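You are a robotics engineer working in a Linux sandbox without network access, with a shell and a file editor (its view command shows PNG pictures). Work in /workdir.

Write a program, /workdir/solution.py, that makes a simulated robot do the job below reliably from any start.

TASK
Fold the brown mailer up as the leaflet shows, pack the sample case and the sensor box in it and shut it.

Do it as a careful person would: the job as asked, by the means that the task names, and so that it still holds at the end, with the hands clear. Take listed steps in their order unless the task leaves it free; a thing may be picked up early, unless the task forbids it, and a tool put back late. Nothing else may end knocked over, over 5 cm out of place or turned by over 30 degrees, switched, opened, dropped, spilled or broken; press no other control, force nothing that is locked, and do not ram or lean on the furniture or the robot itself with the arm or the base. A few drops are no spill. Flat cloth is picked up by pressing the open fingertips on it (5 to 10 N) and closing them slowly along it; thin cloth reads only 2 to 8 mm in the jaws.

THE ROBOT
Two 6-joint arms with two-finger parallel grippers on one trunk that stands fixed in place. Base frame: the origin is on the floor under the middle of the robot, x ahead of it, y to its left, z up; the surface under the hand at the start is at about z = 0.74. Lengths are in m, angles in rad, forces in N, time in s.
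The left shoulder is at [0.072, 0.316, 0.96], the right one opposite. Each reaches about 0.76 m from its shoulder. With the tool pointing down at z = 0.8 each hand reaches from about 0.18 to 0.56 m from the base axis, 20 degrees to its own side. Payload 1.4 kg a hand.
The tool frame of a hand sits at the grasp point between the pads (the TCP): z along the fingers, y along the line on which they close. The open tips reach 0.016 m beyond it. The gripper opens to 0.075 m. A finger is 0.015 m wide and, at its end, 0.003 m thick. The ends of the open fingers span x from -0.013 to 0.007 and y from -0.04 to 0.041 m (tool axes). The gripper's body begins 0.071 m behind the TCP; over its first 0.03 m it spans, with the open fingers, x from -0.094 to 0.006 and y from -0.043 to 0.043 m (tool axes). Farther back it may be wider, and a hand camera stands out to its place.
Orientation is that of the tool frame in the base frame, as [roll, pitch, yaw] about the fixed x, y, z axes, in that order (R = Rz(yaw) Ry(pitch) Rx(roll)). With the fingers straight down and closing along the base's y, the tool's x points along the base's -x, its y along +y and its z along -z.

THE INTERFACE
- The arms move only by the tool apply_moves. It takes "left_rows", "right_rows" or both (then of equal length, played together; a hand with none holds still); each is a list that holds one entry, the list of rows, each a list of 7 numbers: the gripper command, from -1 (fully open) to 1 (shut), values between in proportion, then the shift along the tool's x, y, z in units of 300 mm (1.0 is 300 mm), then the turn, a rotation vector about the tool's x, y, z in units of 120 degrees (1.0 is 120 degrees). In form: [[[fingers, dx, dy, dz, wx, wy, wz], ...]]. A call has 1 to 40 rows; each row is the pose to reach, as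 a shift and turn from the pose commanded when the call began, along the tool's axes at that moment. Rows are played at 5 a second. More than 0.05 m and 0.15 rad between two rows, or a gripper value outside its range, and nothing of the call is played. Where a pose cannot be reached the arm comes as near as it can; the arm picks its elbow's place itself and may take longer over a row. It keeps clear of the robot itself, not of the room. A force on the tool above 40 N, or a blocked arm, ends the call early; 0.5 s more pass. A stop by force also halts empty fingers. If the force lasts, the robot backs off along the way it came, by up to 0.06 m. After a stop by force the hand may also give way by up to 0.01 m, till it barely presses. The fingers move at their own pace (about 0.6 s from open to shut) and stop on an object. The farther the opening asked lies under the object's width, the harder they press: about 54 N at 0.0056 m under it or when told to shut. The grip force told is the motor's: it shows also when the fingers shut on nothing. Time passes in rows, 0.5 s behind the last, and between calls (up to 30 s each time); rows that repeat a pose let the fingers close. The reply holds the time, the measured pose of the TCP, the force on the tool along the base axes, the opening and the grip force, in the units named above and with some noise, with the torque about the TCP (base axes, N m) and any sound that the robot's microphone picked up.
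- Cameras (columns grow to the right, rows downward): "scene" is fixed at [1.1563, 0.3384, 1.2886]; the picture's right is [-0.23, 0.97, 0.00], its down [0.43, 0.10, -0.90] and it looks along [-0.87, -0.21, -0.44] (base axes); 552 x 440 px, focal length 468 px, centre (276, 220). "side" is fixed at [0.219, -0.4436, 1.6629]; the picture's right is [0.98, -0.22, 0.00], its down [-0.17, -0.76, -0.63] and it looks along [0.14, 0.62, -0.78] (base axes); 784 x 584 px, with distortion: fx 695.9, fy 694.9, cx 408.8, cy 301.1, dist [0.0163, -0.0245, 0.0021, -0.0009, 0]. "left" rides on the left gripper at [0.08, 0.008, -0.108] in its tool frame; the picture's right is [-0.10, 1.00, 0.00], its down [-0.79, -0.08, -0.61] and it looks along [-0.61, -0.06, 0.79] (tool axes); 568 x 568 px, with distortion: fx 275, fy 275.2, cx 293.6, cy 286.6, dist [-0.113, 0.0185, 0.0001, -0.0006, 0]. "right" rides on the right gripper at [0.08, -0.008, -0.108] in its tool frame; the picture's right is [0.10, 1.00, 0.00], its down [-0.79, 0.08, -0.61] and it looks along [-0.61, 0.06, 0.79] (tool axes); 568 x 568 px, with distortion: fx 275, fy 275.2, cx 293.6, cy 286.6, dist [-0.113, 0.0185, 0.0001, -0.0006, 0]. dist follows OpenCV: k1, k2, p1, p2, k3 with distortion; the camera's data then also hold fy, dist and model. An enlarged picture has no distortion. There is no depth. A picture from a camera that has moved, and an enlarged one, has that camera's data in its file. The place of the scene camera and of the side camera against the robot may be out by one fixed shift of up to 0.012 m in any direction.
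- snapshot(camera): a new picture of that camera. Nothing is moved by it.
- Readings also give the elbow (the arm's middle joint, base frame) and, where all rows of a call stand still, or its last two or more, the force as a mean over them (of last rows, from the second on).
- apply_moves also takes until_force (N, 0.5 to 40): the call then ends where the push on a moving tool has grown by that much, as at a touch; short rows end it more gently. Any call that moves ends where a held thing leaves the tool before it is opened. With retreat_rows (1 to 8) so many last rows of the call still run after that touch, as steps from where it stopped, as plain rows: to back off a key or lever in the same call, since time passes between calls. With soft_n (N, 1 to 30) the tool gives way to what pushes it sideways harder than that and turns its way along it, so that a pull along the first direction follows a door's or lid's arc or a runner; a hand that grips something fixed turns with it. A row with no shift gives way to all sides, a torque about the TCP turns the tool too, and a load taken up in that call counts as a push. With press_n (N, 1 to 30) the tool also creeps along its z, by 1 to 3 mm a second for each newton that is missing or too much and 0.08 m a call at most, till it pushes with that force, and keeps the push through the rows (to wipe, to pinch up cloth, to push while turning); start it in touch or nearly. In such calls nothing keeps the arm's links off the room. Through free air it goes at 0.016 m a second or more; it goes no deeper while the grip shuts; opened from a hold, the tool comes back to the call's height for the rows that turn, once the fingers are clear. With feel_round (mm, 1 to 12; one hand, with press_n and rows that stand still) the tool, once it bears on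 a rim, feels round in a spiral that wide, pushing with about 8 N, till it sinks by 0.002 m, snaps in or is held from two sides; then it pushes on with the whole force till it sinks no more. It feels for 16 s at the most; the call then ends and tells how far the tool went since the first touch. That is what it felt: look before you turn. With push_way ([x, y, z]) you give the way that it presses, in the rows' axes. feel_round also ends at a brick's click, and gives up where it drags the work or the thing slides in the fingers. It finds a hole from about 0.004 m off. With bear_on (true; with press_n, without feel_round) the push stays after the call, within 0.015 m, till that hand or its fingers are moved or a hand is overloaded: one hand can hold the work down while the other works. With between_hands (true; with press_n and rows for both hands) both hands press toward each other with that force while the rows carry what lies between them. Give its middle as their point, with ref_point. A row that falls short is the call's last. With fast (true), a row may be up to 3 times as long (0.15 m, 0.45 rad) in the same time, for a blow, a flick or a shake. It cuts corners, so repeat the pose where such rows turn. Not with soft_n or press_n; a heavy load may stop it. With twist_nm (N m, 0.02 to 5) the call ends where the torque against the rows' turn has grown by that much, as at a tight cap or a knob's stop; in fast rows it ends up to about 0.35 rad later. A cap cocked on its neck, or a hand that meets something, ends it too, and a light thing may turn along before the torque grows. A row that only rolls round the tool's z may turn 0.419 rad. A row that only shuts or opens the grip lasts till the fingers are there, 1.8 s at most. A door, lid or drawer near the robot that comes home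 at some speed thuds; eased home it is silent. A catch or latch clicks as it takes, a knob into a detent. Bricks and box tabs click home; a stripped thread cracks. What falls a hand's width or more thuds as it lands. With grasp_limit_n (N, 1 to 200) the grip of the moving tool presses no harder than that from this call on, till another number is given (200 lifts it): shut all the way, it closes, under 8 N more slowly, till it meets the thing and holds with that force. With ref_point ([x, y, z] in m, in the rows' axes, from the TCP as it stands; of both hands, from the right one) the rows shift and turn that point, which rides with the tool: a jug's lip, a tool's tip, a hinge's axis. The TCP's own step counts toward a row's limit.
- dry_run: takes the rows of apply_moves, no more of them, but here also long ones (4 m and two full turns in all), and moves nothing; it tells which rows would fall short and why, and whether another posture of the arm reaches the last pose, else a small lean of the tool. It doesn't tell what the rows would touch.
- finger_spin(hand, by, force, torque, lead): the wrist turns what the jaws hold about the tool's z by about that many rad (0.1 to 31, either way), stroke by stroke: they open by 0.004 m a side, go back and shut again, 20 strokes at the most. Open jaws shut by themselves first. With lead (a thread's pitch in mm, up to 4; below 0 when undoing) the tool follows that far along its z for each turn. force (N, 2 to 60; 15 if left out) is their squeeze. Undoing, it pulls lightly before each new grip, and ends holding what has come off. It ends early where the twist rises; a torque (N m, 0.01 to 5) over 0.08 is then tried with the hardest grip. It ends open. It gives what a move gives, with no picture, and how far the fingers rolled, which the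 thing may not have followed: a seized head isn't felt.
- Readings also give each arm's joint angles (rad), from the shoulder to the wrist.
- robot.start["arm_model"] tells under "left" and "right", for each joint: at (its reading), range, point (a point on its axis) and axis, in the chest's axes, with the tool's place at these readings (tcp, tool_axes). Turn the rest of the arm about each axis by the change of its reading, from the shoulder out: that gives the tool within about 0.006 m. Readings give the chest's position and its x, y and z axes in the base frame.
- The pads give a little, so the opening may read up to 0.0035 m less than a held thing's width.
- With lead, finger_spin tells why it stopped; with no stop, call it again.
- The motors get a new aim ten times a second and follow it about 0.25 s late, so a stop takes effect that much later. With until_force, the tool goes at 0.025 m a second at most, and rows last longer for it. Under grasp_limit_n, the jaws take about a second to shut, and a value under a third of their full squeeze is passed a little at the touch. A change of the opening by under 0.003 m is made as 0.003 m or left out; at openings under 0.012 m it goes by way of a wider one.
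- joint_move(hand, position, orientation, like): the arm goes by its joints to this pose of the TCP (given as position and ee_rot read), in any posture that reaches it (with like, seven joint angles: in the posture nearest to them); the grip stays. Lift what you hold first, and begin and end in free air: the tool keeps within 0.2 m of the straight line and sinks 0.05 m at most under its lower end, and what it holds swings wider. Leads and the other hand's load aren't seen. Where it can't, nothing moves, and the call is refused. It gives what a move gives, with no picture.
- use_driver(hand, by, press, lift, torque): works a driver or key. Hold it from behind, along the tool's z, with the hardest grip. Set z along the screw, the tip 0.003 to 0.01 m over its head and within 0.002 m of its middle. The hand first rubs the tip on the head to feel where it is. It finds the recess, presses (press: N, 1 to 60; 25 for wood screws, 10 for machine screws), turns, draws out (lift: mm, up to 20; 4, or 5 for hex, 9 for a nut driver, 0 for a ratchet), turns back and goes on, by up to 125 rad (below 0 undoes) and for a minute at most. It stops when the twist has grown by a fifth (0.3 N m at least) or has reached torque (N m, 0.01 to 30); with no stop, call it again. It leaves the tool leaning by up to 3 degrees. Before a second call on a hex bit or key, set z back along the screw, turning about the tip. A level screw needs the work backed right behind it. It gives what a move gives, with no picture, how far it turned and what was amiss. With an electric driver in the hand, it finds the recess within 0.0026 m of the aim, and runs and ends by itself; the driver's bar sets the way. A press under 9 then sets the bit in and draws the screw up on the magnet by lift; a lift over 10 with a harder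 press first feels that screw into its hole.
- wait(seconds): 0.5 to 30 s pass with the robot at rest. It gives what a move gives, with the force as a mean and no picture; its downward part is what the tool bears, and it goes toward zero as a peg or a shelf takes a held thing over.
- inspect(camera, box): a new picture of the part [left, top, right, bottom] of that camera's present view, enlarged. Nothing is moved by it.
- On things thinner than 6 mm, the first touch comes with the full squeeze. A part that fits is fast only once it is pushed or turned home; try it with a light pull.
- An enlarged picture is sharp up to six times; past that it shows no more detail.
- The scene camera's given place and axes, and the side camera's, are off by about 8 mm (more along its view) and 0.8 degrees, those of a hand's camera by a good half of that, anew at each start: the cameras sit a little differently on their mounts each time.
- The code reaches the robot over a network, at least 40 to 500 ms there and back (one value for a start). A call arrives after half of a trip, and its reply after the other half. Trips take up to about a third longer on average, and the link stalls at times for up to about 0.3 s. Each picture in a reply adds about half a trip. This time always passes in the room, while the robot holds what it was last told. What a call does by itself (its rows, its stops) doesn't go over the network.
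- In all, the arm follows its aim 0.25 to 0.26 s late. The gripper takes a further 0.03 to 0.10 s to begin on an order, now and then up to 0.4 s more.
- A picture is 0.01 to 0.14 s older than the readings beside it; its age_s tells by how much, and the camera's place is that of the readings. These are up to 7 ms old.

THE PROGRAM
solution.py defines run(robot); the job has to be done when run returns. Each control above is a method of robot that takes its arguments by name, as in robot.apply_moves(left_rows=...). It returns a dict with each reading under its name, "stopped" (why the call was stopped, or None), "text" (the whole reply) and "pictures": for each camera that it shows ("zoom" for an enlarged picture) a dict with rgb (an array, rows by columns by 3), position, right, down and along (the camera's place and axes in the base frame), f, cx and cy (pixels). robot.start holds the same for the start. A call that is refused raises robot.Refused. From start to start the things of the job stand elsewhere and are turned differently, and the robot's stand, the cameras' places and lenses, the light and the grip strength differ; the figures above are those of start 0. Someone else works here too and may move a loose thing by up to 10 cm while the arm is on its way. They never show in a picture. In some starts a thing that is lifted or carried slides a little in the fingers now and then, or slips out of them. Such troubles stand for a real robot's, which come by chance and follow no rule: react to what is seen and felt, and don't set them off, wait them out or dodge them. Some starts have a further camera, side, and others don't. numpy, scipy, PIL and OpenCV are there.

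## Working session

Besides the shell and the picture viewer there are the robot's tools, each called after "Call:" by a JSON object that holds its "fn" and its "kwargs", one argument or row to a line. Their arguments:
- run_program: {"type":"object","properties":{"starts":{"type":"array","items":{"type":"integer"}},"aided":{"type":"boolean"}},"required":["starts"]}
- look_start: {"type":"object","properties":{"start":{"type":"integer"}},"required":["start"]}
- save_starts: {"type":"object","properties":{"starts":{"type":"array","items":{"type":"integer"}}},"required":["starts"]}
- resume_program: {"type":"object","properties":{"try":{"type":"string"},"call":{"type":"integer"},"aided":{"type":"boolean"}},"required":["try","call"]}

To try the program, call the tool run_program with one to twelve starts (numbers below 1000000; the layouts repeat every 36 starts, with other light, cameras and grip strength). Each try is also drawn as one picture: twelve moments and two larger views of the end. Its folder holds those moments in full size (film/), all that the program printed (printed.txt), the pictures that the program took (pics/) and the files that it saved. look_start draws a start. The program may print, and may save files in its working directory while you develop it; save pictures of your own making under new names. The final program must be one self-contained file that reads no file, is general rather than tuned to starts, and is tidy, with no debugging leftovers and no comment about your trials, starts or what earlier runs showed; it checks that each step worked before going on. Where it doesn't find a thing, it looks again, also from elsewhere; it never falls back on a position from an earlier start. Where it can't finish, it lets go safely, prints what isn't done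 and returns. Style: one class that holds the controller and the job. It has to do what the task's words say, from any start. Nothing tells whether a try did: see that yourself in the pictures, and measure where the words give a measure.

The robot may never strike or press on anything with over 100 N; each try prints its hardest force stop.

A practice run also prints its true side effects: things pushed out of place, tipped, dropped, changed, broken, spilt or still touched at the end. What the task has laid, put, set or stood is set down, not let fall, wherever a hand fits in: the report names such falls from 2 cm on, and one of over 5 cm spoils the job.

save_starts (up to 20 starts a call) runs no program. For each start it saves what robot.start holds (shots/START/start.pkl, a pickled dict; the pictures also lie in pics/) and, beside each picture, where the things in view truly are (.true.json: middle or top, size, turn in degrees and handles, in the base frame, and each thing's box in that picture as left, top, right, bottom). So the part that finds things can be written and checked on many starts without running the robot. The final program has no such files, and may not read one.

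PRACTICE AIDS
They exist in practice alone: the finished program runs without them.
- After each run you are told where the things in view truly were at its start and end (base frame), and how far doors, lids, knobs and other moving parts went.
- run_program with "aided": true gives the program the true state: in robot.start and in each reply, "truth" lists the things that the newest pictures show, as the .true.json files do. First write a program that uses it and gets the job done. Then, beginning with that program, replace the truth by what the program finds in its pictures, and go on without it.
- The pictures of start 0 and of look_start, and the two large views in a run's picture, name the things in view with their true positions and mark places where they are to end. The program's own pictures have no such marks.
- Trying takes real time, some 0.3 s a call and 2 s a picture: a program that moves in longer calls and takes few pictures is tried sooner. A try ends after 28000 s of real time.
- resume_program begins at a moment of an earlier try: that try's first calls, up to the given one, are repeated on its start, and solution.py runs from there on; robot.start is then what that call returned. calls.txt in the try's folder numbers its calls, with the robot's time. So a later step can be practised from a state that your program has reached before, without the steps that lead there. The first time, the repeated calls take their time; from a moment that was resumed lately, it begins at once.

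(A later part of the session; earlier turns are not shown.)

Call:
{"fn": "run_program", "kwargs": {
  "starts": [1015,1027,1031,1038,1042,1045,1047,1052,1059,1064,1068,1079],
  "aided": false
}}

```text
start 1015: the program ran to its end; ended at 897 s after 398 calls; force stops 0; side effects: none; picture: runs/136_start1015/film.png
truly, at the start (base frame, m): brown mailer middle [0.412, 0.124, 0.741], turned -63.0 degrees; sample case middle [0.442, 0.403, 0.749], turned -66.0 degrees; brown mailer inside top [0.416, 0.126, 0.743], turned -63.0 degrees; sensor box middle [0.548, -0.183, 0.75], turned -56.0 degrees; brown mailer left inner wall middle [0.317, 0.314, 0.741], turned to 0.0 degrees (shut 90.0, open 0.0); brown mailer left wall top middle [0.333, 0.283, 0.741], turned to 0.0 degrees (shut 90.0, open 0.0); brown mailer left outer wall middle [0.349, 0.251, 0.741], turned to 0.0 degrees (shut 90.0, open 0.0); brown mailer left back ear middle [0.439, 0.289, 0.741], turned to 0.0 degrees (shut 90.0, open 0.0); brown mailer left lid wing middle [0.535, 0.322, 0.741], turned to 0.0 degrees (shut 90.0, open 0.0); brown mailer left front ear middle [0.265, 0.201, 0.741], turned to -0.0 degrees (shut 90.0, open 0.0); brown mailer right front ear middle [0.385, -0.04, 0.741], turned to -0.0 degrees (shut 90.0, open 0.0)
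truly, at the end (base frame, m): brown mailer middle [0.401, -0.011, 0.741], turned -87.0 degrees; sample case middle [0.386, -0.009, 0.752], turned 94.0 degrees; sensor box middle [0.439, -0.011, 0.753], turned -86.0 degrees; brown mailer right wall top middle [0.407, -0.116, 0.806], turned to 93.1 degrees (shut 90.0, open 0.0); brown mailer left wall top middle [0.395, 0.094, 0.806], turned to 93.0 degrees (shut 90.0, open 0.0); brown mailer right outer wall middle [0.407, -0.12, 0.774], turned to 89.6 degrees (shut 90.0, open 0.0); brown mailer right lid wing middle [0.406, -0.109, 0.78], turned to 89.1 degrees (shut 90.0, open 0.0); brown mailer right inner wall middle [0.407, -0.113, 0.774], turned to 86.3 degrees (shut 90.0, open 0.0); brown mailer right back ear middle [0.443, -0.114, 0.772], turned to 89.6 degrees (shut 90.0, open 0.0); brown mailer left outer wall middle [0.395, 0.097, 0.774], turned to 89.6 degrees (shut 90.0, open 0.0); brown mailer left lid wing middle [0.395, 0.086, 0.78], turned to 89.1 degrees (shut 90.0, open 0.0); brown mailer left front ear middle [0.358, 0.092, 0.773], turned to 89.6 degrees (shut 90.0, open 0.0); brown mailer left inner wall middle [0.395, 0.09, 0.774], turned to 86.4 degrees (shut 90.0, open 0.0); brown mailer left back ear middle [0.431, 0.096, 0.772], turned to 89.6 degrees (shut 90.0, open 0.0); brown mailer lid middle [0.401, -0.011, 0.804], turned to 90.9 degrees (shut 90.0, open 0.0); brown mailer front wall middle [0.334, -0.015, 0.774], turned to 89.2 degrees (shut 90.0, open 0.0)
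truly, parts that move: brown mailer left inner wall turns from 90 (shut) to 0 (open) degrees: 0 at the start, 0 to 106.3 on the way, 86.4 at the end; brown mailer left wall top turns from 90 (shut) to 0 (open) degrees: 0 at the start, 0 to 99.2 on the way, 93 at the end; brown mailer left outer wall turns from 90 (shut) to 0 (open) degrees: 0 at the start, 0 to 108.6 on the way, 89.6 at the end; brown mailer left back ear turns from 90 (shut) to 0 (open) degrees: 0 at the start, 0 to 128.3 on the way, 89.6 at the end; brown mailer left lid wing turns from 90 (shut) to 0 (open) degrees: 0 at the start, -0.5 to 92.3 on the way, 89.1 at the end; brown mailer left front ear turns from 90 (shut) to 0 (open) degrees: -0 at the start, -0 to 131.1 on the way, 89.6 at the end; brown mailer right front ear turns from 90 (shut) to 0 (open) degrees: -0 at the start, -0 to 126.6 on the way, 89.6 at the end; brown mailer right inner wall turns from 90 (shut) to 0 (open) degrees: 0 at the start, 0 to 107.2 on the way, 86.3 at the end
The mailer is folded, packed and shut.

start 1027: the program ran to its end; ended at 872 s after 399 calls; force stops 0; side effects: none; picture: runs/136_start1027/film.png
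truly, at the start (base frame, m): brown mailer middle [0.351, 0.023, 0.741], turned -67.0 degrees; sample case middle [0.51, 0.386, 0.749], turned -137.0 degrees; brown mailer inside top [0.355, 0.024, 0.743], turned -67.0 degrees; sensor box middle [0.375, -0.35, 0.75], turned 68.0 degrees; brown mailer front wall middle [0.261, -0.016, 0.741], turned to 0.0 degrees (shut 90.0, open 0.0); brown mailer right front ear middle [0.316, -0.14, 0.741], turned to -0.0 degrees (shut 90.0, open 0.0); brown mailer right outer wall middle [0.408, -0.107, 0.741], turned to 0.0 degrees (shut 90.0, open 0.0); brown mailer right wall top middle [0.422, -0.139, 0.741], turned to 0.0 degrees (shut 90.0, open 0.0); brown mailer left front ear middle [0.208, 0.108, 0.741], turned to -0.0 degrees (shut 90.0, open 0.0); brown mailer right inner wall middle [0.436, -0.172, 0.741], turned to 0.0 degrees (shut 90.0, open 0.0); brown mailer left outer wall middle [0.295, 0.152, 0.741], turned to 0.0 degrees (shut 90.0, open 0.0); brown mailer back wall middle [0.442, 0.062, 0.741], turned to -0.0 degrees (shut 90.0, open 0.0); brown mailer right back ear middle [0.495, -0.062, 0.741], turned to 0.0 degrees (shut 90.0, open 0.0); brown mailer left wall top middle [0.281, 0.185, 0.741], turned to 0.0 degrees (shut 90.0, open 0.0); brown mailer left back ear middle [0.387, 0.185, 0.741], turned to 0.0 degrees (shut 90.0, open 0.0); brown mailer left inner wall middle [0.267, 0.217, 0.741], turned to 0.0 degrees (shut 90.0, open 0.0)
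truly, at the end (base frame, m): brown mailer middle [0.401, -0.001, 0.741], turned -89.0 degrees; sample case middle [0.385, -0.005, 0.752], turned 92.0 degrees; brown mailer inside top [0.405, -0.001, 0.743], turned -89.0 degrees; sensor box middle [0.439, -0.009, 0.753], turned -88.0 degrees; brown mailer right wall top middle [0.404, -0.106, 0.806], turned to 93.0 degrees (shut 90.0, open 0.0); brown mailer left wall top middle [0.398, 0.104, 0.806], turned to 92.9 degrees (shut 90.0, open 0.0); brown mailer right outer wall middle [0.404, -0.11, 0.774], turned to 89.6 degrees (shut 90.0, open 0.0); brown mailer right front ear middle [0.367, -0.107, 0.773], turned to 89.6 degrees (shut 90.0, open 0.0); brown mailer left outer wall middle [0.398, 0.107, 0.774], turned to 89.6 degrees (shut 90.0, open 0.0); brown mailer right lid wing middle [0.403, -0.099, 0.78], turned to 89.1 degrees (shut 90.0, open 0.0); brown mailer right inner wall middle [0.404, -0.103, 0.774], turned to 86.3 degrees (shut 90.0, open 0.0); brown mailer left front ear middle [0.361, 0.103, 0.773], turned to 89.6 degrees (shut 90.0, open 0.0); brown mailer left lid wing middle [0.398, 0.096, 0.78], turned to 89.1 degrees (shut 90.0, open 0.0); brown mailer left inner wall middle [0.398, 0.1, 0.774], turned to 86.4 degrees (shut 90.0, open 0.0); brown mailer left back ear middle [0.434, 0.105, 0.772], turned to 89.6 degrees (shut 90.0, open 0.0); brown mailer right back ear middle [0.44, -0.105, 0.772], turned to 89.6 degrees (shut 90.0, open 0.0)
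truly, parts that move: brown mailer front wall turns from 90 (shut) to 0 (open) degrees: 0 at the start, -0.1 to 92 on the way, 89.2 at the end; brown mailer right front ear turns from 90 (shut) to 0 (open) degrees: -0 at the start, -0 to 131.1 on the way, 89.6 at the end; brown mailer right outer wall turns from 90 (shut) to 0 (open) degrees: 0 at the start, 0 to 109.1 on the way, 89.6 at the end; brown mailer right wall top turns from 90 (shut) to 0 (open) degrees: 0 at the start, 0 to 99.3 on the way, 93 at the end; brown mailer left front ear turns from 90 (shut) to 0 (open) degrees: -0 at the start, -0 to 131.8 on the way, 89.6 at the end; brown mailer right inner wall turns from 90 (shut) to 0 (open) degrees: 0 at the start, 0 to 109.4 on the way, 86.3 at the end; brown mailer left outer wall turns from 90 (shut) to 0 (open) degrees: 0 at the start, 0 to 109.9 on the way, 89.6 at the end; brown mailer back wall turns from 90 (shut) to 0 (open) degrees: -0 at the start, -0 to 92 on the way, 91.2 at the end
The mailer is folded, packed and shut.

start 1031: the program ran to its end; ended at 909 s after 414 calls; force stops 0; side effects: none; picture: runs/136_start1031/film.png
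truly, at the start (base frame, m): brown mailer middle [0.358, 0.316, 0.741], turned 154.0 degrees; sample case middle [0.289, 0.573, 0.749], turned -20.0 degrees; brown mailer inside top [0.357, 0.312, 0.743], turned 154.0 degrees; sensor box middle [0.484, -0.257, 0.75], turned 41.0 degrees; brown mailer right outer wall middle [0.231, 0.377, 0.741], turned to -0.0 degrees (shut 90.0, open 0.0); brown mailer front wall middle [0.401, 0.405, 0.741], turned to 0.0 degrees (shut 90.0, open 0.0); brown mailer right front ear middle [0.279, 0.462, 0.741], turned to -0.0 degrees (shut 90.0, open 0.0); brown mailer right wall top middle [0.199, 0.392, 0.741], turned to -0.0 degrees (shut 90.0, open 0.0); brown mailer back wall middle [0.315, 0.226, 0.741], turned to -0.0 degrees (shut 90.0, open 0.0); brown mailer right back ear middle [0.194, 0.286, 0.741], turned to 0.0 degrees (shut 90.0, open 0.0); brown mailer right inner wall middle [0.167, 0.408, 0.741], turned to -0.0 degrees (shut 90.0, open 0.0); brown mailer left outer wall middle [0.485, 0.255, 0.741], turned to 0.0 degrees (shut 90.0, open 0.0); brown mailer left front ear middle [0.522, 0.346, 0.741], turned to -0.0 degrees (shut 90.0, open 0.0); brown mailer left back ear middle [0.438, 0.169, 0.741], turned to 0.0 degrees (shut 90.0, open 0.0); brown mailer right lid wing middle [0.163, 0.19, 0.741], turned to 0.0 degrees (shut 90.0, open 0.0); brown mailer lid middle [0.273, 0.139, 0.741], turned to -0.0 degrees (shut 90.0, open 0.0)
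truly, at the end (base frame, m): brown mailer middle [0.402, -0.003, 0.741], turned -89.0 degrees; sample case middle [0.385, -0.005, 0.752], turned 92.0 degrees; brown mailer inside top [0.406, -0.003, 0.743], turned -89.0 degrees; sensor box middle [0.439, -0.005, 0.753], turned 91.0 degrees; brown mailer right wall top middle [0.404, -0.108, 0.806], turned to 93.1 degrees (shut 90.0, open 0.0); brown mailer left wall top middle [0.401, 0.102, 0.806], turned to 93.0 degrees (shut 90.0, open 0.0); brown mailer right outer wall middle [0.404, -0.112, 0.774], turned to 89.6 degrees (shut 90.0, open 0.0); brown mailer right front ear middle [0.367, -0.109, 0.773], turned to 89.6 degrees (shut 90.0, open 0.0); brown mailer right lid wing middle [0.404, -0.101, 0.78], turned to 89.1 degrees (shut 90.0, open 0.0); brown mailer right inner wall middle [0.404, -0.105, 0.774], turned to 86.3 degrees (shut 90.0, open 0.0); brown mailer left outer wall middle [0.4, 0.105, 0.774], turned to 89.6 degrees (shut 90.0, open 0.0); brown mailer left front ear middle [0.364, 0.101, 0.773], turned to 89.6 degrees (shut 90.0, open 0.0); brown mailer left lid wing middle [0.4, 0.094, 0.78], turned to 89.1 degrees (shut 90.0, open 0.0); brown mailer right back ear middle [0.44, -0.108, 0.772], turned to 89.6 degrees (shut 90.0, open 0.0); brown mailer left inner wall middle [0.401, 0.098, 0.774], turned to 86.3 degrees (shut 90.0, open 0.0); brown mailer left back ear middle [0.436, 0.103, 0.772], turned to 89.6 degrees (shut 90.0, open 0.0)
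truly, parts that move: brown mailer right outer wall turns from 90 (shut) to 0 (open) degrees: -0 at the start, -0.1 to 105.6 on the way, 89.6 at the end; brown mailer front wall turns from 90 (shut) to 0 (open) degrees: 0 at the start, -0.2 to 92 on the way, 89.2 at the end; brown mailer right front ear turns from 90 (shut) to 0 (open) degrees: -0 at the start, -0 to 130.8 on the way, 89.6 at the end; brown mailer right wall top turns from 90 (shut) to 0 (open) degrees: -0 at the start, -0 to 99.1 on the way, 93.1 at the end; brown mailer back wall turns from 90 (shut) to 0 (open) degrees: -0 at the start, -0 to 92 on the way, 91.2 at the end; brown mailer right back ear turns from 90 (shut) to 0 (open) degrees: 0 at the start, 0 to 129.7 on the way, 89.6 at the end; brown mailer right inner wall turns from 90 (shut) to 0 (open) degrees: -0 at the start, -0 to 107.2 on the way, 86.3 at the end; brown mailer left outer wall turns from 90 (shut) to 0 (open) degrees: 0 at the start, 0 to 110.2 on the way, 89.6 at the end
The mailer is folded, packed and shut.

start 1038: the program ran to its end; ended at 923 s after 398 calls; force stops 0; side effects: none; picture: runs/136_start1038/film.png
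truly, at the start (base frame, m): brown mailer middle [0.4, 0.117, 0.741], turned -84.0 degrees; sample case middle [0.614, 0.409, 0.749], turned 15.0 degrees; brown mailer inside top [0.404, 0.117, 0.743], turned -84.0 degrees; sensor box middle [0.606, -0.156, 0.75], turned -111.0 degrees; brown mailer left inner wall middle [0.377, 0.328, 0.741], turned to 0.0 degrees (shut 90.0, open 0.0); brown mailer left wall top middle [0.381, 0.293, 0.741], turned to 0.0 degrees (shut 90.0, open 0.0); brown mailer left front ear middle [0.288, 0.24, 0.741], turned to -0.0 degrees (shut 90.0, open 0.0); brown mailer left outer wall middle [0.385, 0.257, 0.741], turned to 0.0 degrees (shut 90.0, open 0.0); brown mailer right inner wall middle [0.423, -0.094, 0.741], turned to 0.0 degrees (shut 90.0, open 0.0); brown mailer right wall top middle [0.419, -0.059, 0.741], turned to 0.0 degrees (shut 90.0, open 0.0)
truly, at the end (base frame, m): brown mailer middle [0.4, -0.007, 0.741], turned -87.0 degrees; sample case middle [0.385, -0.014, 0.752], turned -86.0 degrees; brown mailer inside top [0.404, -0.007, 0.743], turned -87.0 degrees; sensor box middle [0.437, -0.018, 0.753], turned -86.0 degrees; brown mailer right wall top middle [0.404, -0.112, 0.806], turned to 93.8 degrees (shut 90.0, open 0.0); brown mailer left wall top middle [0.395, 0.098, 0.806], turned to 93.0 degrees (shut 90.0, open 0.0); brown mailer right outer wall middle [0.404, -0.116, 0.774], turned to 89.6 degrees (shut 90.0, open 0.0); brown mailer right front ear middle [0.367, -0.114, 0.773], turned to 89.6 degrees (shut 90.0, open 0.0); brown mailer right lid wing middle [0.404, -0.105, 0.78], turned to 89.1 degrees (shut 90.0, open 0.0); brown mailer right inner wall middle [0.404, -0.109, 0.774],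 turned to 85.5 degrees (shut 90.0, open 0.0); brown mailer left outer wall middle [0.395, 0.101, 0.774], turned to 89.6 degrees (shut 90.0, open 0.0); brown mailer left lid wing middle [0.395, 0.09, 0.78], turned to 89.1 degrees (shut 90.0, open 0.0); brown mailer right back ear middle [0.44, -0.111, 0.772], turned to 89.6 degrees (shut 90.0, open 0.0); brown mailer left front ear middle [0.358, 0.096, 0.773], turned to 89.6 degrees (shut 90.0, open 0.0); brown mailer left inner wall middle [0.395, 0.094, 0.774], turned to 86.3 degrees (shut 90.0, open 0.0); brown mailer left back ear middle [0.431, 0.099, 0.772], turned to 89.6 degrees (shut 90.0, open 0.0)
truly, parts that move: brown mailer left inner wall turns from 90 (shut) to 0 (open) degrees: 0 at the start, 0 to 107.2 on the way, 86.3 at the end; brown mailer left wall top turns from 90 (shut) to 0 (open) degrees: 0 at the start, 0 to 99.4 on the way, 93 at the end; brown mailer left front ear turns from 90 (shut) to 0 (open) degrees: -0 at the start, -0 to 130.6 on the way, 89.6 at the end; brown mailer left outer wall turns from 90 (shut) to 0 (open) degrees: 0 at the start, 0 to 110.3 on the way, 89.6 at the end; brown mailer right inner wall turns from 90 (shut) to 0 (open) degrees: 0 at the start, 0 to 105.7 on the way, 85.5 at the end; brown mailer right wall top turns from 90 (shut) to 0 (open) degrees: 0 at the start, 0 to 99.3 on the way, 93.8 at the end; brown mailer right front ear turns from 90 (shut) to 0 (open) degrees: -0 at the start, -0 to 130.1 on the way, 89.6 at the end; brown mailer right outer wall turns from 90 (shut) to 0 (open) degrees: 0 at the start, 0 to 109.4 on the way, 89.6 at the end
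The mailer is folded, packed and shut.

start 1042: the program ran to its end; ended at 905 s after 405 calls; force stops 0; side effects: none; picture: runs/136_start1042/film.png
truly, at the start (base frame, m): brown mailer middle [0.372, 0.141, 0.741], turned -177.0 degrees; sample case middle [0.402, 0.397, 0.749], turned -155.0 degrees; brown mailer inside top [0.372, 0.137, 0.743], turned -177.0 degrees; sensor box middle [0.594, -0.283, 0.75], turned 33.0 degrees; brown mailer front wall middle [0.366, 0.24, 0.741], turned to 0.0 degrees (shut 90.0, open 0.0); brown mailer right front ear middle [0.231, 0.231, 0.741], turned to -0.0 degrees (shut 90.0, open 0.0); brown mailer left front ear middle [0.501, 0.247, 0.741], turned to -0.0 degrees (shut 90.0, open 0.0); brown mailer right outer wall middle [0.231, 0.133, 0.741], turned to -0.0 degrees (shut 90.0, open 0.0); brown mailer left outer wall middle [0.512, 0.149, 0.741], turned to 0.0 degrees (shut 90.0, open 0.0); brown mailer right wall top middle [0.195, 0.131, 0.741], turned to -0.0 degrees (shut 90.0, open 0.0); brown mailer left wall top middle [0.548, 0.151, 0.741], turned to 0.0 degrees (shut 90.0, open 0.0); brown mailer back wall middle [0.377, 0.042, 0.741], turned to -0.0 degrees (shut 90.0, open 0.0); brown mailer right inner wall middle [0.16, 0.129, 0.741], turned to -0.0 degrees (shut 90.0, open 0.0); brown mailer left inner wall middle [0.584, 0.153, 0.741], turned to 0.0 degrees (shut 90.0, open 0.0); brown mailer right back ear middle [0.243, 0.036, 0.741], turned to 0.0 degrees (shut 90.0, open 0.0); brown mailer left back ear middle [0.512, 0.051, 0.741], turned to 0.0 degrees (shut 90.0, open 0.0)
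truly, at the end (base frame, m): brown mailer middle [0.404, -0.007, 0.741], turned -87.0 degrees; sample case middle [0.387, -0.013, 0.752], turned 95.0 degrees; brown mailer inside top [0.408, -0.007, 0.743], turned -87.0 degrees; sensor box middle [0.441, -0.013, 0.753], turned 93.0 degrees; brown mailer right wall top middle [0.41, -0.112, 0.806], turned to 93.5 degrees (shut 90.0, open 0.0); brown mailer left wall top middle [0.399, 0.098, 0.806], turned to 93.0 degrees (shut 90.0, open 0.0); brown mailer right front ear middle [0.373, -0.114, 0.773], turned to 89.6 degrees (shut 90.0, open 0.0); brown mailer right outer wall middle [0.41, -0.116, 0.774], turned to 89.6 degrees (shut 90.0, open 0.0); brown mailer right lid wing middle [0.409, -0.105, 0.78], turned to 89.1 degrees (shut 90.0, open 0.0); brown mailer right inner wall middle [0.41, -0.109, 0.774], turned to 85.8 degrees (shut 90.0, open 0.0); brown mailer left outer wall middle [0.399, 0.101, 0.774], turned to 89.6 degrees (shut 90.0, open 0.0); brown mailer left lid wing middle [0.399, 0.09, 0.78], turned to 89.1 degrees (shut 90.0, open 0.0); brown mailer left front ear middle [0.362, 0.096, 0.773], turned to 89.6 degrees (shut 90.0, open 0.0); brown mailer right back ear middle [0.446, -0.11, 0.772], turned to 89.6 degrees (shut 90.0, open 0.0); brown mailer left inner wall middle [0.399, 0.094, 0.774], turned to 86.4 degrees (shut 90.0, open 0.0); brown mailer left back ear middle [0.435, 0.1, 0.772], turned to 89.6 degrees (shut 90.0, open 0.0)
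truly, parts that move: brown mailer front wall turns from 90 (shut) to 0 (open) degrees: 0 at the start, 0 to 92 on the way, 89.2 at the end; brown mailer right front ear turns from 90 (shut) to 0 (open) degrees: -0 at the start, -0 to 132.5 on the way, 89.6 at the end; brown mailer left front ear turns from 90 (shut) to 0 (open) degrees: -0 at the start, -0 to 131.5 on the way, 89.6 at the end; brown mailer right outer wall turns from 90 (shut) to 0 (open) degrees: -0 at the start, -0 to 110.2 on the way, 89.6 at the end; brown mailer left outer wall turns from 90 (shut) to 0 (open) degrees: 0 at the start, 0 to 110.5 on the way, 89.6 at the end; brown mailer right wall top turns from 90 (shut) to 0 (open) degrees: -0 at the start, -0 to 99.2 on the way, 93.5 at the end; brown mailer left wall top turns from 90 (shut) to 0 (open) degrees: 0 at the start, 0 to 98.8 on the way, 93 at the end; brown mailer back wall turns from 90 (shut) to 0 (open) degrees: -0 at the start, -0.2 to 92 on the way, 91.2 at the end
The mailer is folded, packed and shut.

start 1045: the program ran to its end; ended at 890 s after 397 calls; force stops 0; side effects: none; picture: runs/136_start1045/film.png
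truly, at the start (base frame, m): brown mailer middle [0.411, 0.107, 0.741], turned 25.0 degrees; sample case middle [0.464, 0.479, 0.749], turned -102.0 degrees; brown mailer inside top [0.41, 0.11, 0.743], turned 25.0 degrees; sensor box middle [0.478, -0.228, 0.75], turned -177.0 degrees; brown mailer lid middle [0.327, 0.284, 0.741], turned to 0.0 degrees (shut 90.0, open 0.0); brown mailer back wall middle [0.369, 0.196, 0.741], turned to -0.0 degrees (shut 90.0, open 0.0); brown mailer left lid wing middle [0.217, 0.233, 0.741], turned to 0.0 degrees (shut 90.0, open 0.0); brown mailer left back ear middle [0.248, 0.137, 0.741], turned to 0.0 degrees (shut 90.0, open 0.0); brown mailer tuck flap middle [0.287, 0.369, 0.741], turned to -0.0 degrees (shut 90.0, open 0.0); brown mailer right lid wing middle [0.436, 0.337, 0.741], turned to 0.0 degrees (shut 90.0, open 0.0); brown mailer right back ear middle [0.491, 0.253, 0.741], turned to 0.0 degrees (shut 90.0, open 0.0); brown mailer left outer wall middle [0.284, 0.046, 0.741], turned to 0.0 degrees (shut 90.0, open 0.0); brown mailer left wall top middle [0.252, 0.03, 0.741], turned to 0.0 degrees (shut 90.0, open 0.0); brown mailer right outer wall middle [0.539, 0.167, 0.741], turned to 0.0 degrees (shut 90.0, open 0.0); brown mailer left inner wall middle [0.22, 0.015, 0.741], turned to 0.0 degrees (shut 90.0, open 0.0); brown mailer right wall top middle [0.571, 0.183, 0.741], turned to 0.0 degrees (shut 90.0, open 0.0)
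truly, at the end (base frame, m): brown mailer middle [0.4, -0.001, 0.741], turned -88.0 degrees; sample case middle [0.384, -0.006, 0.752], turned 94.0 degrees; brown mailer inside top [0.404, 0.0, 0.743], turned -88.0 degrees; sensor box middle [0.438, -0.009, 0.753], turned -87.0 degrees; brown mailer left wall top middle [0.396, 0.105, 0.806], turned to 93.0 degrees (shut 90.0, open 0.0); brown mailer right wall top middle [0.404, -0.106, 0.806], turned to 93.0 degrees (shut 90.0, open 0.0); brown mailer left outer wall middle [0.396, 0.108, 0.774], turned to 89.6 degrees (shut 90.0, open 0.0); brown mailer right outer wall middle [0.404, -0.109, 0.774], turned to 89.6 degrees (shut 90.0, open 0.0); brown mailer right front ear middle [0.367, -0.107, 0.773], turned to 89.6 degrees (shut 90.0, open 0.0); brown mailer left lid wing middle [0.396, 0.097, 0.78], turned to 89.1 degrees (shut 90.0, open 0.0); brown mailer right lid wing middle [0.403, -0.098, 0.78], turned to 89.1 degrees (shut 90.0, open 0.0); brown mailer left front ear middle [0.359, 0.103, 0.773], turned to 89.6 degrees (shut 90.0, open 0.0); brown mailer left inner wall middle [0.396, 0.101, 0.774], turned to 86.4 degrees (shut 90.0, open 0.0); brown mailer right inner wall middle [0.404, -0.102, 0.774], turned to 86.4 degrees (shut 90.0, open 0.0); brown mailer left back ear middle [0.432, 0.106, 0.772], turned to 89.6 degrees (shut 90.0, open 0.0); brown mailer right back ear middle [0.44, -0.104, 0.772], turned to 89.6 degrees (shut 90.0, open 0.0)
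truly, parts that move: brown mailer lid turns from 90 (shut) to 0 (open) degrees: 0 at the start, -1.2 to 90.9 on the way, 90.9 at the end; brown mailer back wall turns from 90 (shut) to 0 (open) degrees: -0 at the start, -0 to 92 on the way, 91.1 at the end; brown mailer left lid wing turns from 90 (shut) to 0 (open) degrees: 0 at the start, -1.4 to 95 on the way, 89.1 at the end; brown mailer left back ear turns from 90 (shut) to 0 (open) degrees: 0 at the start, 0 to 128.4 on the way, 89.6 at the end; brown mailer tuck flap turns from 90 (shut) to 0 (open) degrees: -0 at the start, -0.2 to 128 on the way, 88.7 at the end; brown mailer right lid wing turns from 90 (shut) to 0 (open) degrees: 0 at the start, 0 to 92.8 on the way, 89.1 at the end; brown mailer right back ear turns from 90 (shut) to 0 (open) degrees: 0 at the start, 0 to 131.3 on the way, 89.6 at the end; brown mailer left outer wall turns from 90 (shut) to 0 (open) degrees: 0 at the start, 0 to 110.3 on the way, 89.6 at the end
The mailer is folded, packed and shut.

start 1047: the program ran to its end; ended at 933 s after 397 calls; force stops 0; side effects: none; picture: runs/136_start1047/film.png
truly, at the start (base frame, m): brown mailer middle [0.397, 0.145, 0.741], turned 21.0 degrees; sample case middle [0.482, 0.516, 0.749], turned 35.0 degrees; brown mailer inside top [0.396, 0.148, 0.743], turned 21.0 degrees; sensor box middle [0.437, -0.248, 0.75], turned -94.0 degrees; brown mailer left front ear middle [0.307, 0.004, 0.741], turned to -0.0 degrees (shut 90.0, open 0.0); brown mailer left wall top middle [0.233, 0.08, 0.741], turned to 0.0 degrees (shut 90.0, open 0.0); brown mailer left inner wall middle [0.2, 0.067, 0.741], turned to 0.0 degrees (shut 90.0, open 0.0); brown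 mailer left outer wall middle [0.266, 0.093, 0.741], turned to 0.0 degrees (shut 90.0, open 0.0); brown mailer front wall middle [0.433, 0.053, 0.741], turned to 0.0 degrees (shut 90.0, open 0.0); brown mailer tuck flap middle [0.292, 0.415, 0.741], turned to -0.0 degrees (shut 90.0, open 0.0); brown mailer left back ear middle [0.236, 0.187, 0.741], turned to 0.0 degrees (shut 90.0, open 0.0); brown mailer lid middle [0.326, 0.328, 0.741], turned to 0.0 degrees (shut 90.0, open 0.0); brown mailer back wall middle [0.361, 0.237, 0.741], turned to -0.0 degrees (shut 90.0, open 0.0); brown mailer right lid wing middle [0.438, 0.373, 0.741], turned to 0.0 degrees (shut 90.0, open 0.0); brown mailer left lid wing middle [0.212, 0.285, 0.741], turned to 0.0 degrees (shut 90.0, open 0.0); brown mailer right front ear middle [0.559, 0.103, 0.741], turned to -0.0 degrees (shut 90.0, open 0.0)
truly, at the end (base frame, m): brown mailer middle [0.402, -0.006, 0.741], turned -88.0 degrees; sample case middle [0.388, -0.026, 0.752], turned -86.0 degrees; brown mailer inside top [0.406, -0.006, 0.743], turned -88.0 degrees; sensor box middle [0.441, -0.018, 0.753], turned -87.0 degrees; brown mailer right wall top middle [0.405, -0.111, 0.806], turned to 93.1 degrees (shut 90.0, open 0.0); brown mailer left wall top middle [0.398, 0.099, 0.806], turned to 93.0 degrees (shut 90.0, open 0.0); brown mailer right outer wall middle [0.405, -0.114, 0.774], turned to 89.6 degrees (shut 90.0, open 0.0); brown mailer right front ear middle [0.368, -0.112, 0.773], turned to 89.6 degrees (shut 90.0, open 0.0); brown mailer right lid wing middle [0.405, -0.103, 0.78], turned to 89.1 degrees (shut 90.0, open 0.0); brown mailer right inner wall middle [0.405, -0.107, 0.774], turned to 86.3 degrees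 (shut 90.0, open 0.0); brown mailer left outer wall middle [0.398, 0.103, 0.774], turned to 89.6 degrees (shut 90.0, open 0.0); brown mailer right back ear middle [0.441, -0.11, 0.772], turned to 89.6 degrees (shut 90.0, open 0.0); brown mailer left front ear middle [0.361, 0.098, 0.773], turned to 89.6 degrees (shut 90.0, open 0.0); brown mailer left lid wing middle [0.398, 0.091, 0.78], turned to 89.1 degrees (shut 90.0, open 0.0); brown mailer left inner wall middle [0.398, 0.095, 0.774], turned to 86.4 degrees (shut 90.0, open 0.0); brown mailer left back ear middle [0.434, 0.1, 0.772], turned to 89.6 degrees (shut 90.0, open 0.0)
truly, parts that move: brown mailer left front ear turns from 90 (shut) to 0 (open) degrees: -0 at the start, -0 to 132.2 on the way, 89.6 at the end; brown mailer left wall top turns from 90 (shut) to 0 (open) degrees: 0 at the start, 0 to 99.9 on the way, 93 at the end; brown mailer left inner wall turns from 90 (shut) to 0 (open) degrees: 0 at the start, 0 to 106.6 on the way, 86.4 at the end; brown mailer left outer wall turns from 90 (shut) to 0 (open) degrees: 0 at the start, 0 to 110.3 on the way, 89.6 at the end; brown mailer front wall turns from 90 (shut) to 0 (open) degrees: 0 at the start, -1.3 to 92 on the way, 89.2 at the end; brown mailer tuck flap turns from 90 (shut) to 0 (open) degrees: -0 at the start, -0 to 127 on the way, 88.8 at the end; brown mailer left back ear turns from 90 (shut) to 0 (open) degrees: 0 at the start, 0 to 127.3 on the way, 89.6 at the end; brown mailer lid turns from 90 (shut) to 0 (open) degrees: 0 at the start, -3 to 90.9 on the way, 90.9 at the end
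The mailer is folded, packed and shut.

start 1052: the program ran to its end; ended at 1003 s after 451 calls; force stops 0; side effects: none; picture: runs/136_start1052/film.png
truly, at the start (base frame, m): brown mailer middle [0.535, 0.203, 0.741], turned 97.0 degrees; sample case middle [0.545, 0.495, 0.749], turned -177.0 degrees; brown mailer inside top [0.531, 0.202, 0.743], turned 97.0 degrees; sensor box middle [0.704, -0.14, 0.75], turned 39.0 degrees; brown mailer right lid wing middle [0.324, 0.299, 0.741], turned to 0.0 degrees (shut 90.0, open 0.0); brown mailer right inner wall middle [0.509, 0.413, 0.741], turned to 0.0 degrees (shut 90.0, open 0.0); brown mailer right back ear middle [0.421, 0.325, 0.741], turned to 0.0 degrees (shut 90.0, open 0.0); brown mailer right wall top middle [0.513, 0.378, 0.741], turned to 0.0 degrees (shut 90.0, open 0.0); brown mailer right outer wall middle [0.518, 0.343, 0.741], turned to 0.0 degrees (shut 90.0, open 0.0)
truly, at the end (base frame, m): brown mailer middle [0.401, -0.006, 0.741], turned -88.0 degrees; sample case middle [0.387, -0.033, 0.752], turned 95.0 degrees; brown mailer inside top [0.405, -0.006, 0.743], turned -88.0 degrees; sensor box middle [0.44, -0.017, 0.753], turned 94.0 degrees; brown mailer right wall top middle [0.405, -0.112, 0.806], turned to 93.0 degrees (shut 90.0, open 0.0); brown mailer left wall top middle [0.396, 0.099, 0.806], turned to 93.0 degrees (shut 90.0, open 0.0); brown mailer right outer wall middle [0.406, -0.115, 0.774], turned to 89.6 degrees (shut 90.0, open 0.0); brown mailer right front ear middle [0.369, -0.113, 0.773], turned to 89.6 degrees (shut 90.0, open 0.0); brown mailer right lid wing middle [0.405, -0.104, 0.78], turned to 89.1 degrees (shut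 90.0, open 0.0); brown mailer right inner wall middle [0.405, -0.108, 0.774], turned to 86.4 degrees (shut 90.0, open 0.0); brown mailer left outer wall middle [0.396, 0.102, 0.774], turned to 89.6 degrees (shut 90.0, open 0.0); brown mailer right back ear middle [0.441, -0.11, 0.772], turned to 89.6 degrees (shut 90.0, open 0.0); brown mailer left lid wing middle [0.397, 0.091, 0.78], turned to 89.1 degrees (shut 90.0, open 0.0); brown mailer left front ear middle [0.36, 0.097, 0.773], turned to 89.6 degrees (shut 90.0, open 0.0); brown mailer left inner wall middle [0.397, 0.095, 0.774], turned to 86.4 degrees (shut 90.0, open 0.0); brown mailer left back ear middle [0.432, 0.1, 0.772], turned to 89.6 degrees (shut 90.0, open 0.0)
truly, parts that move: brown mailer right lid wing turns from 90 (shut) to 0 (open) degrees: 0 at the start, 0 to 93.7 on the way, 89.1 at the end; brown mailer right inner wall turns from 90 (shut) to 0 (open) degrees: 0 at the start, 0 to 109.6 on the way, 86.4 at the end; brown mailer right back ear turns from 90 (shut) to 0 (open) degrees: 0 at the start, 0 to 128 on the way, 89.6 at the end; brown mailer right wall top turns from 90 (shut) to 0 (open) degrees: 0 at the start, 0 to 98.7 on the way, 93 at the end; brown mailer right outer wall turns from 90 (shut) to 0 (open) degrees: 0 at the start, 0 to 110 on the way, 89.6 at the end; brown mailer left inner wall turns from 90 (shut) to 0 (open) degrees: 0 at the start, 0 to 109.9 on the way, 86.4 at the end; brown mailer left lid wing turns from 90 (shut) to 0 (open) degrees: 0 at the start, 0 to 93.6 on the way, 89.1 at the end; brown mailer left back ear turns from 90 (shut) to 0 (open) degrees: 0 at the start, 0 to 129.8 on the way, 89.6 at the end
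The mailer is folded, packed and shut.

start 1059: the program ran to its end; ended at 848 s after 390 calls; force stops 0; side effects: none; picture: runs/136_start1059/film.png
truly, at the start (base frame, m): brown mailer middle [0.351, -0.065, 0.741], turned -79.0 degrees; sample case middle [0.529, 0.374, 0.749], turned -117.0 degrees; brown mailer inside top [0.355, -0.065, 0.743], turned -79.0 degrees; sensor box middle [0.582, -0.263, 0.75], turned 125.0 degrees; brown mailer right inner wall middle [0.392, -0.273, 0.741], turned to 0.0 degrees (shut 90.0, open 0.0); brown mailer right front ear middle [0.281, -0.217, 0.741], turned to -0.0 degrees (shut 90.0, open 0.0); brown mailer right wall top middle [0.385, -0.239, 0.741], turned to 0.0 degrees (shut 90.0, open 0.0); brown mailer right outer wall middle [0.378, -0.204, 0.741], turned to 0.0 degrees (shut 90.0, open 0.0); brown mailer left inner wall middle [0.309, 0.143, 0.741], turned to 0.0 degrees (shut 90.0, open 0.0); brown mailer right back ear middle [0.473, -0.179, 0.741], turned to 0.0 degrees (shut 90.0, open 0.0)
truly, at the end (base frame, m): brown mailer middle [0.402, -0.005, 0.741], turned -87.0 degrees; sample case middle [0.385, -0.007, 0.752], turned 94.0 degrees; brown mailer inside top [0.406, -0.005, 0.743], turned -87.0 degrees; sensor box middle [0.438, -0.008, 0.753], turned -87.0 degrees; brown mailer right wall top middle [0.407, -0.11, 0.806], turned to 93.3 degrees (shut 90.0, open 0.0); brown mailer left wall top middle [0.397, 0.1, 0.806], turned to 93.1 degrees (shut 90.0, open 0.0); brown mailer right outer wall middle [0.407, -0.113, 0.774], turned to 89.6 degrees (shut 90.0, open 0.0); brown mailer right front ear middle [0.37, -0.112, 0.773], turned to 89.6 degrees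 (shut 90.0, open 0.0); brown mailer right lid wing middle [0.406, -0.102, 0.78], turned to 89.1 degrees (shut 90.0, open 0.0); brown mailer left outer wall middle [0.397, 0.103, 0.774], turned to 89.6 degrees (shut 90.0, open 0.0); brown mailer right inner wall middle [0.407, -0.106, 0.774], turned to 86.1 degrees (shut 90.0, open 0.0); brown mailer left front ear middle [0.36, 0.098, 0.773], turned to 89.6 degrees (shut 90.0, open 0.0); brown mailer left lid wing middle [0.397, 0.092, 0.78], turned to 89.1 degrees (shut 90.0, open 0.0); brown mailer left inner wall middle [0.397, 0.096, 0.774], turned to 86.3 degrees (shut 90.0, open 0.0); brown mailer right back ear middle [0.443, -0.108, 0.772], turned to 89.6 degrees (shut 90.0, open 0.0); brown mailer left back ear middle [0.433, 0.102, 0.772], turned to 89.6 degrees (shut 90.0, open 0.0)
truly, parts that move: brown mailer right inner wall turns from 90 (shut) to 0 (open) degrees: 0 at the start, 0 to 109.9 on the way, 86.1 at the end; brown mailer right front ear turns from 90 (shut) to 0 (open) degrees: -0 at the start, -0 to 131.1 on the way, 89.6 at the end; brown mailer right wall top turns from 90 (shut) to 0 (open) degrees: 0 at the start, 0 to 99.7 on the way, 93.3 at the end; brown mailer right outer wall turns from 90 (shut) to 0 (open) degrees: 0 at the start, 0 to 109.2 on the way, 89.6 at the end; brown mailer left inner wall turns from 90 (shut) to 0 (open) degrees: 0 at the start, 0 to 110 on the way, 86.3 at the end; brown mailer right back ear turns from 90 (shut) to 0 (open) degrees: 0 at the start, 0 to 130.4 on the way, 89.6 at the end; brown mailer front wall turns from 90 (shut) to 0 (open) degrees: 0 at the start, 0 to 92 on the way, 89.2 at the end; brown mailer right lid wing turns from 90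 (shut) to 0 (open) degrees: 0 at the start, 0 to 94.2 on the way, 89.1 at the end
The mailer is folded, packed and shut.

start 1064: the program ran to its end; ended at 942 s after 382 calls; force stops 0; side effects: none; picture: runs/136_start1064/film.png
truly, at the start (base frame, m): brown mailer middle [0.319, 0.09, 0.741], turned -106.0 degrees; sample case middle [0.253, 0.493, 0.749], turned 40.0 degrees; brown mailer inside top [0.322, 0.088, 0.743], turned -106.0 degrees; sensor box middle [0.411, -0.365, 0.75], turned 54.0 degrees; brown mailer left outer wall middle [0.357, 0.225, 0.741], turned to 0.0 degrees (shut 90.0, open 0.0); brown mailer left wall top middle [0.367, 0.26, 0.741], turned to 0.0 degrees (shut 90.0, open 0.0); brown mailer left front ear middle [0.261, 0.246, 0.741], turned to -0.0 degrees (shut 90.0, open 0.0); brown mailer left inner wall middle [0.377, 0.294, 0.741], turned to 0.0 degrees (shut 90.0, open 0.0); brown mailer left back ear middle [0.449, 0.193, 0.741], turned to 0.0 degrees (shut 90.0, open 0.0); brown mailer front wall middle [0.224, 0.116, 0.741], turned to 0.0 degrees (shut 90.0, open 0.0); brown mailer back wall middle [0.414, 0.062, 0.741], turned to -0.0 degrees (shut 90.0, open 0.0); brown mailer left lid wing middle [0.542, 0.152, 0.741], turned to 0.0 degrees (shut 90.0, open 0.0); brown mailer right inner wall middle [0.261, -0.115, 0.741], turned to 0.0 degrees (shut 90.0, open 0.0); brown mailer lid middle [0.508, 0.036, 0.741], turned to -0.0 degrees (shut 90.0, open 0.0); brown mailer right front ear middle [0.188, -0.014, 0.741], turned to -0.0 degrees (shut 90.0, open 0.0); brown mailer right outer wall middle [0.28, -0.046, 0.741], turned to 0.0 degrees (shut 90.0, open 0.0)
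truly, at the end (base frame, m): brown mailer middle [0.398, -0.005, 0.741], turned -86.0 degrees; sample case middle [0.381, 0.005, 0.752], turned -86.0 degrees; brown mailer inside top [0.402, -0.005, 0.743], turned -86.0 degrees; sensor box middle [0.435, 0.0, 0.753], turned -86.0 degrees; brown mailer right wall top middle [0.404, -0.11, 0.806], turned to 93.2 degrees (shut 90.0, open 0.0); brown mailer left wall top middle [0.391, 0.1, 0.806], turned to 92.9 degrees (shut 90.0, open 0.0); brown mailer right outer wall middle [0.404, -0.114, 0.774], turned to 89.6 degrees (shut 90.0, open 0.0); brown mailer right front ear middle [0.367, -0.112, 0.773], turned to 89.6 degrees (shut 90.0, open 0.0); brown mailer right lid wing middle [0.404, -0.103, 0.78], turned to 89.1 degrees (shut 90.0, open 0.0); brown mailer right inner wall middle [0.404, -0.107, 0.774], turned to 86.2 degrees (shut 90.0, open 0.0); brown mailer left outer wall middle [0.391, 0.103, 0.774], turned to 89.6 degrees (shut 90.0, open 0.0); brown mailer left lid wing middle [0.392, 0.092, 0.78], turned to 89.1 degrees (shut 90.0, open 0.0); brown mailer left inner wall middle [0.392, 0.096, 0.774], turned to 86.4 degrees (shut 90.0, open 0.0); brown mailer left front ear middle [0.355, 0.097, 0.773], turned to 89.6 degrees (shut 90.0, open 0.0); brown mailer left back ear middle [0.427, 0.102, 0.772], turned to 89.6 degrees (shut 90.0, open 0.0); brown mailer lid middle [0.398, -0.005, 0.804], turned to 90.9 degrees (shut 90.0, open 0.0)
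truly, parts that move: brown mailer left outer wall turns from 90 (shut) to 0 (open) degrees: 0 at the start, 0 to 110.4 on the way, 89.6 at the end; brown mailer left wall top turns from 90 (shut) to 0 (open) degrees: 0 at the start, 0 to 98.8 on the way, 92.9 at the end; brown mailer left front ear turns from 90 (shut) to 0 (open) degrees: -0 at the start, -0 to 133.1 on the way, 89.6 at the end; brown mailer left inner wall turns from 90 (shut) to 0 (open) degrees: 0 at the start, 0 to 110.2 on the way, 86.4 at the end; brown mailer left back ear turns from 90 (shut) to 0 (open) degrees: 0 at the start, 0 to 130.9 on the way, 89.6 at the end; brown mailer front wall turns from 90 (shut) to 0 (open) degrees: 0 at the start, -0.1 to 92 on the way, 89.2 at the end; brown mailer back wall turns from 90 (shut) to 0 (open) degrees: -0 at the start, -0 to 92 on the way, 91.1 at the end; brown mailer left lid wing turns from 90 (shut) to 0 (open) degrees: 0 at the start, -1.5 to 93.4 on the way, 89.1 at the end
The mailer is folded, packed and shut.

start 1068: the program ran to its end; ended at 798 s after 313 calls; force stops 0; side effects: none; picture: runs/136_start1068/film.png
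truly, at the start (base frame, m): brown mailer middle [0.375, -0.133, 0.741], turned 33.0 degrees; sample case middle [0.352, 0.318, 0.749], turned -15.0 degrees; brown mailer inside top [0.373, -0.129, 0.743], turned 33.0 degrees; sensor box middle [0.329, -0.409, 0.75], turned 6.0 degrees; brown mailer lid middle [0.268, 0.032, 0.741], turned to 0.0 degrees (shut 90.0, open 0.0); brown mailer tuck flap middle [0.217, 0.111, 0.741], turned to -0.0 degrees (shut 90.0, open 0.0); brown mailer right lid wing middle [0.369, 0.099, 0.741], turned to 0.0 degrees (shut 90.0, open 0.0); brown mailer back wall middle [0.321, -0.049, 0.741], turned to -0.0 degrees (shut 90.0, open 0.0); brown mailer left lid wing middle [0.165, -0.033, 0.741], turned to 0.0 degrees (shut 90.0, open 0.0); brown mailer left outer wall middle [0.256, -0.209, 0.741], turned to 0.0 degrees (shut 90.0, open 0.0); brown mailer right back ear middle [0.435, 0.023, 0.741], turned to 0.0 degrees (shut 90.0, open 0.0); brown mailer left wall top middle [0.226, -0.229, 0.741], turned to 0.0 degrees (shut 90.0, open 0.0); brown mailer left back ear middle [0.208, -0.124, 0.741], turned to 0.0 degrees (shut 90.0, open 0.0); brown mailer left inner wall middle [0.197, -0.248, 0.741], turned to 0.0 degrees (shut 90.0, open 0.0); brown mailer left front ear middle [0.315, -0.288, 0.741], turned to -0.0 degrees (shut 90.0, open 0.0); brown mailer front wall middle [0.429, -0.216, 0.741], turned to 0.0 degrees (shut 90.0, open 0.0)
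truly, at the end (base frame, m): brown mailer middle [0.361, -0.01, 0.742], turned -91.0 degrees; sample case middle [0.38, 0.359, 0.749], turned 1.0 degrees; brown mailer inside top [0.365, -0.01, 0.743], turned -91.0 degrees; sensor box middle [0.329, -0.409, 0.75], turned 6.0 degrees; brown mailer right inner wall middle [0.358, -0.181, 0.823], turned to 12.6 degrees (shut 90.0, open 0.0); brown mailer left inner wall middle [0.364, 0.172, 0.813], turned to 13.7 degrees (shut 90.0, open 0.0); brown mailer right wall top middle [0.358, -0.165, 0.792], turned to 4.1 degrees (shut 90.0, open 0.0); brown mailer left wall top middle [0.364, 0.152, 0.785], turned to 3.3 degrees (shut 90.0, open 0.0); brown mailer right back ear middle [0.429, -0.127, 0.783], turned to 68.2 degrees (shut 90.0, open 0.0); brown mailer right outer wall middle [0.359, -0.141, 0.765], turned to 46.7 degrees (shut 90.0, open 0.0); brown mailer right lid wing middle [0.522, -0.134, 0.83], turned to 0.0 degrees (shut 90.0, open 0.0); brown mailer right front ear middle [0.296, -0.124, 0.783], turned to 69.3 degrees (shut 90.0, open 0.0); brown mailer left outer wall middle [0.363, 0.124, 0.762], turned to 38.8 degrees (shut 90.0, open 0.0); brown mailer left back ear middle [0.434, 0.106, 0.783], turned to 66.7 degrees (shut 90.0, open 0.0); brown mailer left front ear middle [0.3, 0.108, 0.783], turned to 67.5 degrees (shut 90.0, open 0.0); brown mailer left lid wing middle [0.526, 0.108, 0.83], turned to 0.5 degrees (shut 90.0, open 0.0)
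truly, parts that move: brown mailer lid turns from 90 (shut) to 0 (open) degrees: 0 at the start, -0.7 to 1.8 on the way, -0.7 at the end; brown mailer tuck flap turns from 90 (shut) to 0 (open) degrees: -0 at the start, -0 to -0 on the way, 0 at the end; brown mailer right lid wing turns from 90 (shut) to 0 (open) degrees: 0 at the start, 0 to 0 on the way, 0 at the end; brown mailer back wall turns from 90 (shut) to 0 (open) degrees: -0 at the start, -0.4 to 91.1 on the way, 42.8 at the end; brown mailer left lid wing turns from 90 (shut) to 0 (open) degrees: 0 at the start, 0 to 0.6 on the way, 0.5 at the end; brown mailer left outer wall turns from 90 (shut) to 0 (open) degrees: 0 at the start, -0.1 to 107.2 on the way, 38.8 at the end; brown mailer right back ear turns from 90 (shut) to 0 (open) degrees: 0 at the start, 0 to 131.8 on the way, 68.2 at the end; brown mailer left wall top turns from 90 (shut) to 0 (open) degrees: 0 at the start, 0 to 18 on the way, 3.3 at the end
Trying again to fold the mailer up: the walls do not stand.
Trying again to fold the mailer up: the front wall is out of reach.
Trying again to fold the mailer up: the front wall is out of reach.
Stopped: the front wall is out of reach. Still to do: fold the mailer up, pack the things, shut the lid.

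start 1079: the program ran to its end; ended at 871 s after 406 calls; force stops 0; side effects: none; picture: runs/136_start1079/film.png
truly, at the start (base frame, m): brown mailer middle [0.27, 0.041, 0.741], turned -77.0 degrees; sample case middle [0.529, 0.268, 0.749], turned 15.0 degrees; brown mailer inside top [0.274, 0.042, 0.743], turned -77.0 degrees; sensor box middle [0.283, -0.339, 0.75], turned 29.0 degrees; brown mailer right wall top middle [0.31, -0.131, 0.741], turned to 0.0 degrees (shut 90.0, open 0.0); brown mailer right outer wall middle [0.302, -0.096, 0.741], turned to 0.0 degrees (shut 90.0, open 0.0); brown mailer right inner wall middle [0.318, -0.165, 0.741], turned to 0.0 degrees (shut 90.0, open 0.0); brown mailer right back ear middle [0.396, -0.068, 0.741], turned to 0.0 degrees (shut 90.0, open 0.0); brown mailer right front ear middle [0.205, -0.112, 0.741], turned to -0.0 degrees (shut 90.0, open 0.0); brown mailer back wall middle [0.367, 0.064, 0.741], turned to -0.0 degrees (shut 90.0, open 0.0); brown mailer right lid wing middle [0.49, -0.033, 0.741], turned to 0.0 degrees (shut 90.0, open 0.0); brown mailer left outer wall middle [0.239, 0.179, 0.741], turned to 0.0 degrees (shut 90.0, open 0.0); brown mailer front wall middle [0.174, 0.019, 0.741], turned to 0.0 degrees (shut 90.0, open 0.0); brown mailer left wall top middle [0.231, 0.214, 0.741], turned to 0.0 degrees (shut 90.0, open 0.0); brown mailer left front ear middle [0.145, 0.151, 0.741], turned to -0.0 degrees (shut 90.0, open 0.0); brown mailer left back ear middle [0.335, 0.195, 0.741], turned to 0.0 degrees (shut 90.0, open 0.0)
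truly, at the end (base frame, m): brown mailer middle [0.398, -0.006, 0.741], turned -87.0 degrees; sample case middle [0.383, -0.012, 0.752], turned -85.0 degrees; brown mailer inside top [0.402, -0.006, 0.743], turned -87.0 degrees; sensor box middle [0.435, -0.013, 0.753], turned 95.0 degrees; brown mailer right wall top middle [0.403, -0.111, 0.806], turned to 93.1 degrees (shut 90.0, open 0.0); brown mailer left wall top middle [0.393, 0.099, 0.806], turned to 93.1 degrees (shut 90.0, open 0.0); brown mailer right outer wall middle [0.404, -0.115, 0.774], turned to 89.6 degrees (shut 90.0, open 0.0); brown mailer right front ear middle [0.366, -0.113, 0.773], turned to 89.6 degrees (shut 90.0, open 0.0); brown mailer right lid wing middle [0.403, -0.104, 0.78], turned to 89.1 degrees (shut 90.0, open 0.0); brown mailer right inner wall middle [0.403, -0.108, 0.774], turned to 86.2 degrees (shut 90.0, open 0.0); brown mailer left outer wall middle [0.392, 0.102, 0.774], turned to 89.6 degrees (shut 90.0, open 0.0); brown mailer right back ear middle [0.439, -0.11, 0.772], turned to 89.6 degrees (shut 90.0, open 0.0); brown mailer left lid wing middle [0.393, 0.091, 0.78], turned to 89.1 degrees (shut 90.0, open 0.0); brown mailer left inner wall middle [0.393, 0.095, 0.774], turned to 86.3 degrees (shut 90.0, open 0.0); brown mailer left back ear middle [0.428, 0.1, 0.772], turned to 89.6 degrees (shut 90.0, open 0.0); brown mailer lid middle [0.398, -0.006, 0.804], turned to 90.9 degrees (shut 90.0, open 0.0)
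truly, parts that move: brown mailer right wall top turns from 90 (shut) to 0 (open) degrees: 0 at the start, 0 to 99.3 on the way, 93.1 at the end; brown mailer right outer wall turns from 90 (shut) to 0 (open) degrees: 0 at the start, 0 to 109.7 on the way, 89.6 at the end; brown mailer right inner wall turns from 90 (shut) to 0 (open) degrees: 0 at the start, 0 to 106.6 on the way, 86.2 at the end; brown mailer right back ear turns from 90 (shut) to 0 (open) degrees: 0 at the start, 0 to 128 on the way, 89.6 at the end; brown mailer right front ear turns from 90 (shut) to 0 (open) degrees: -0 at the start, -0 to 132.1 on the way, 89.6 at the end; brown mailer back wall turns from 90 (shut) to 0 (open) degrees: -0 at the start, -0.2 to 91.3 on the way, 91.2 at the end; brown mailer right lid wing turns from 90 (shut) to 0 (open) degrees: 0 at the start, 0 to 93.9 on the way, 89.1 at the end; brown mailer left outer wall turns from 90 (shut) to 0 (open) degrees: 0 at the start, 0 to 110.4 on the way, 89.6 at the end
The mailer is folded, packed and shut.
```

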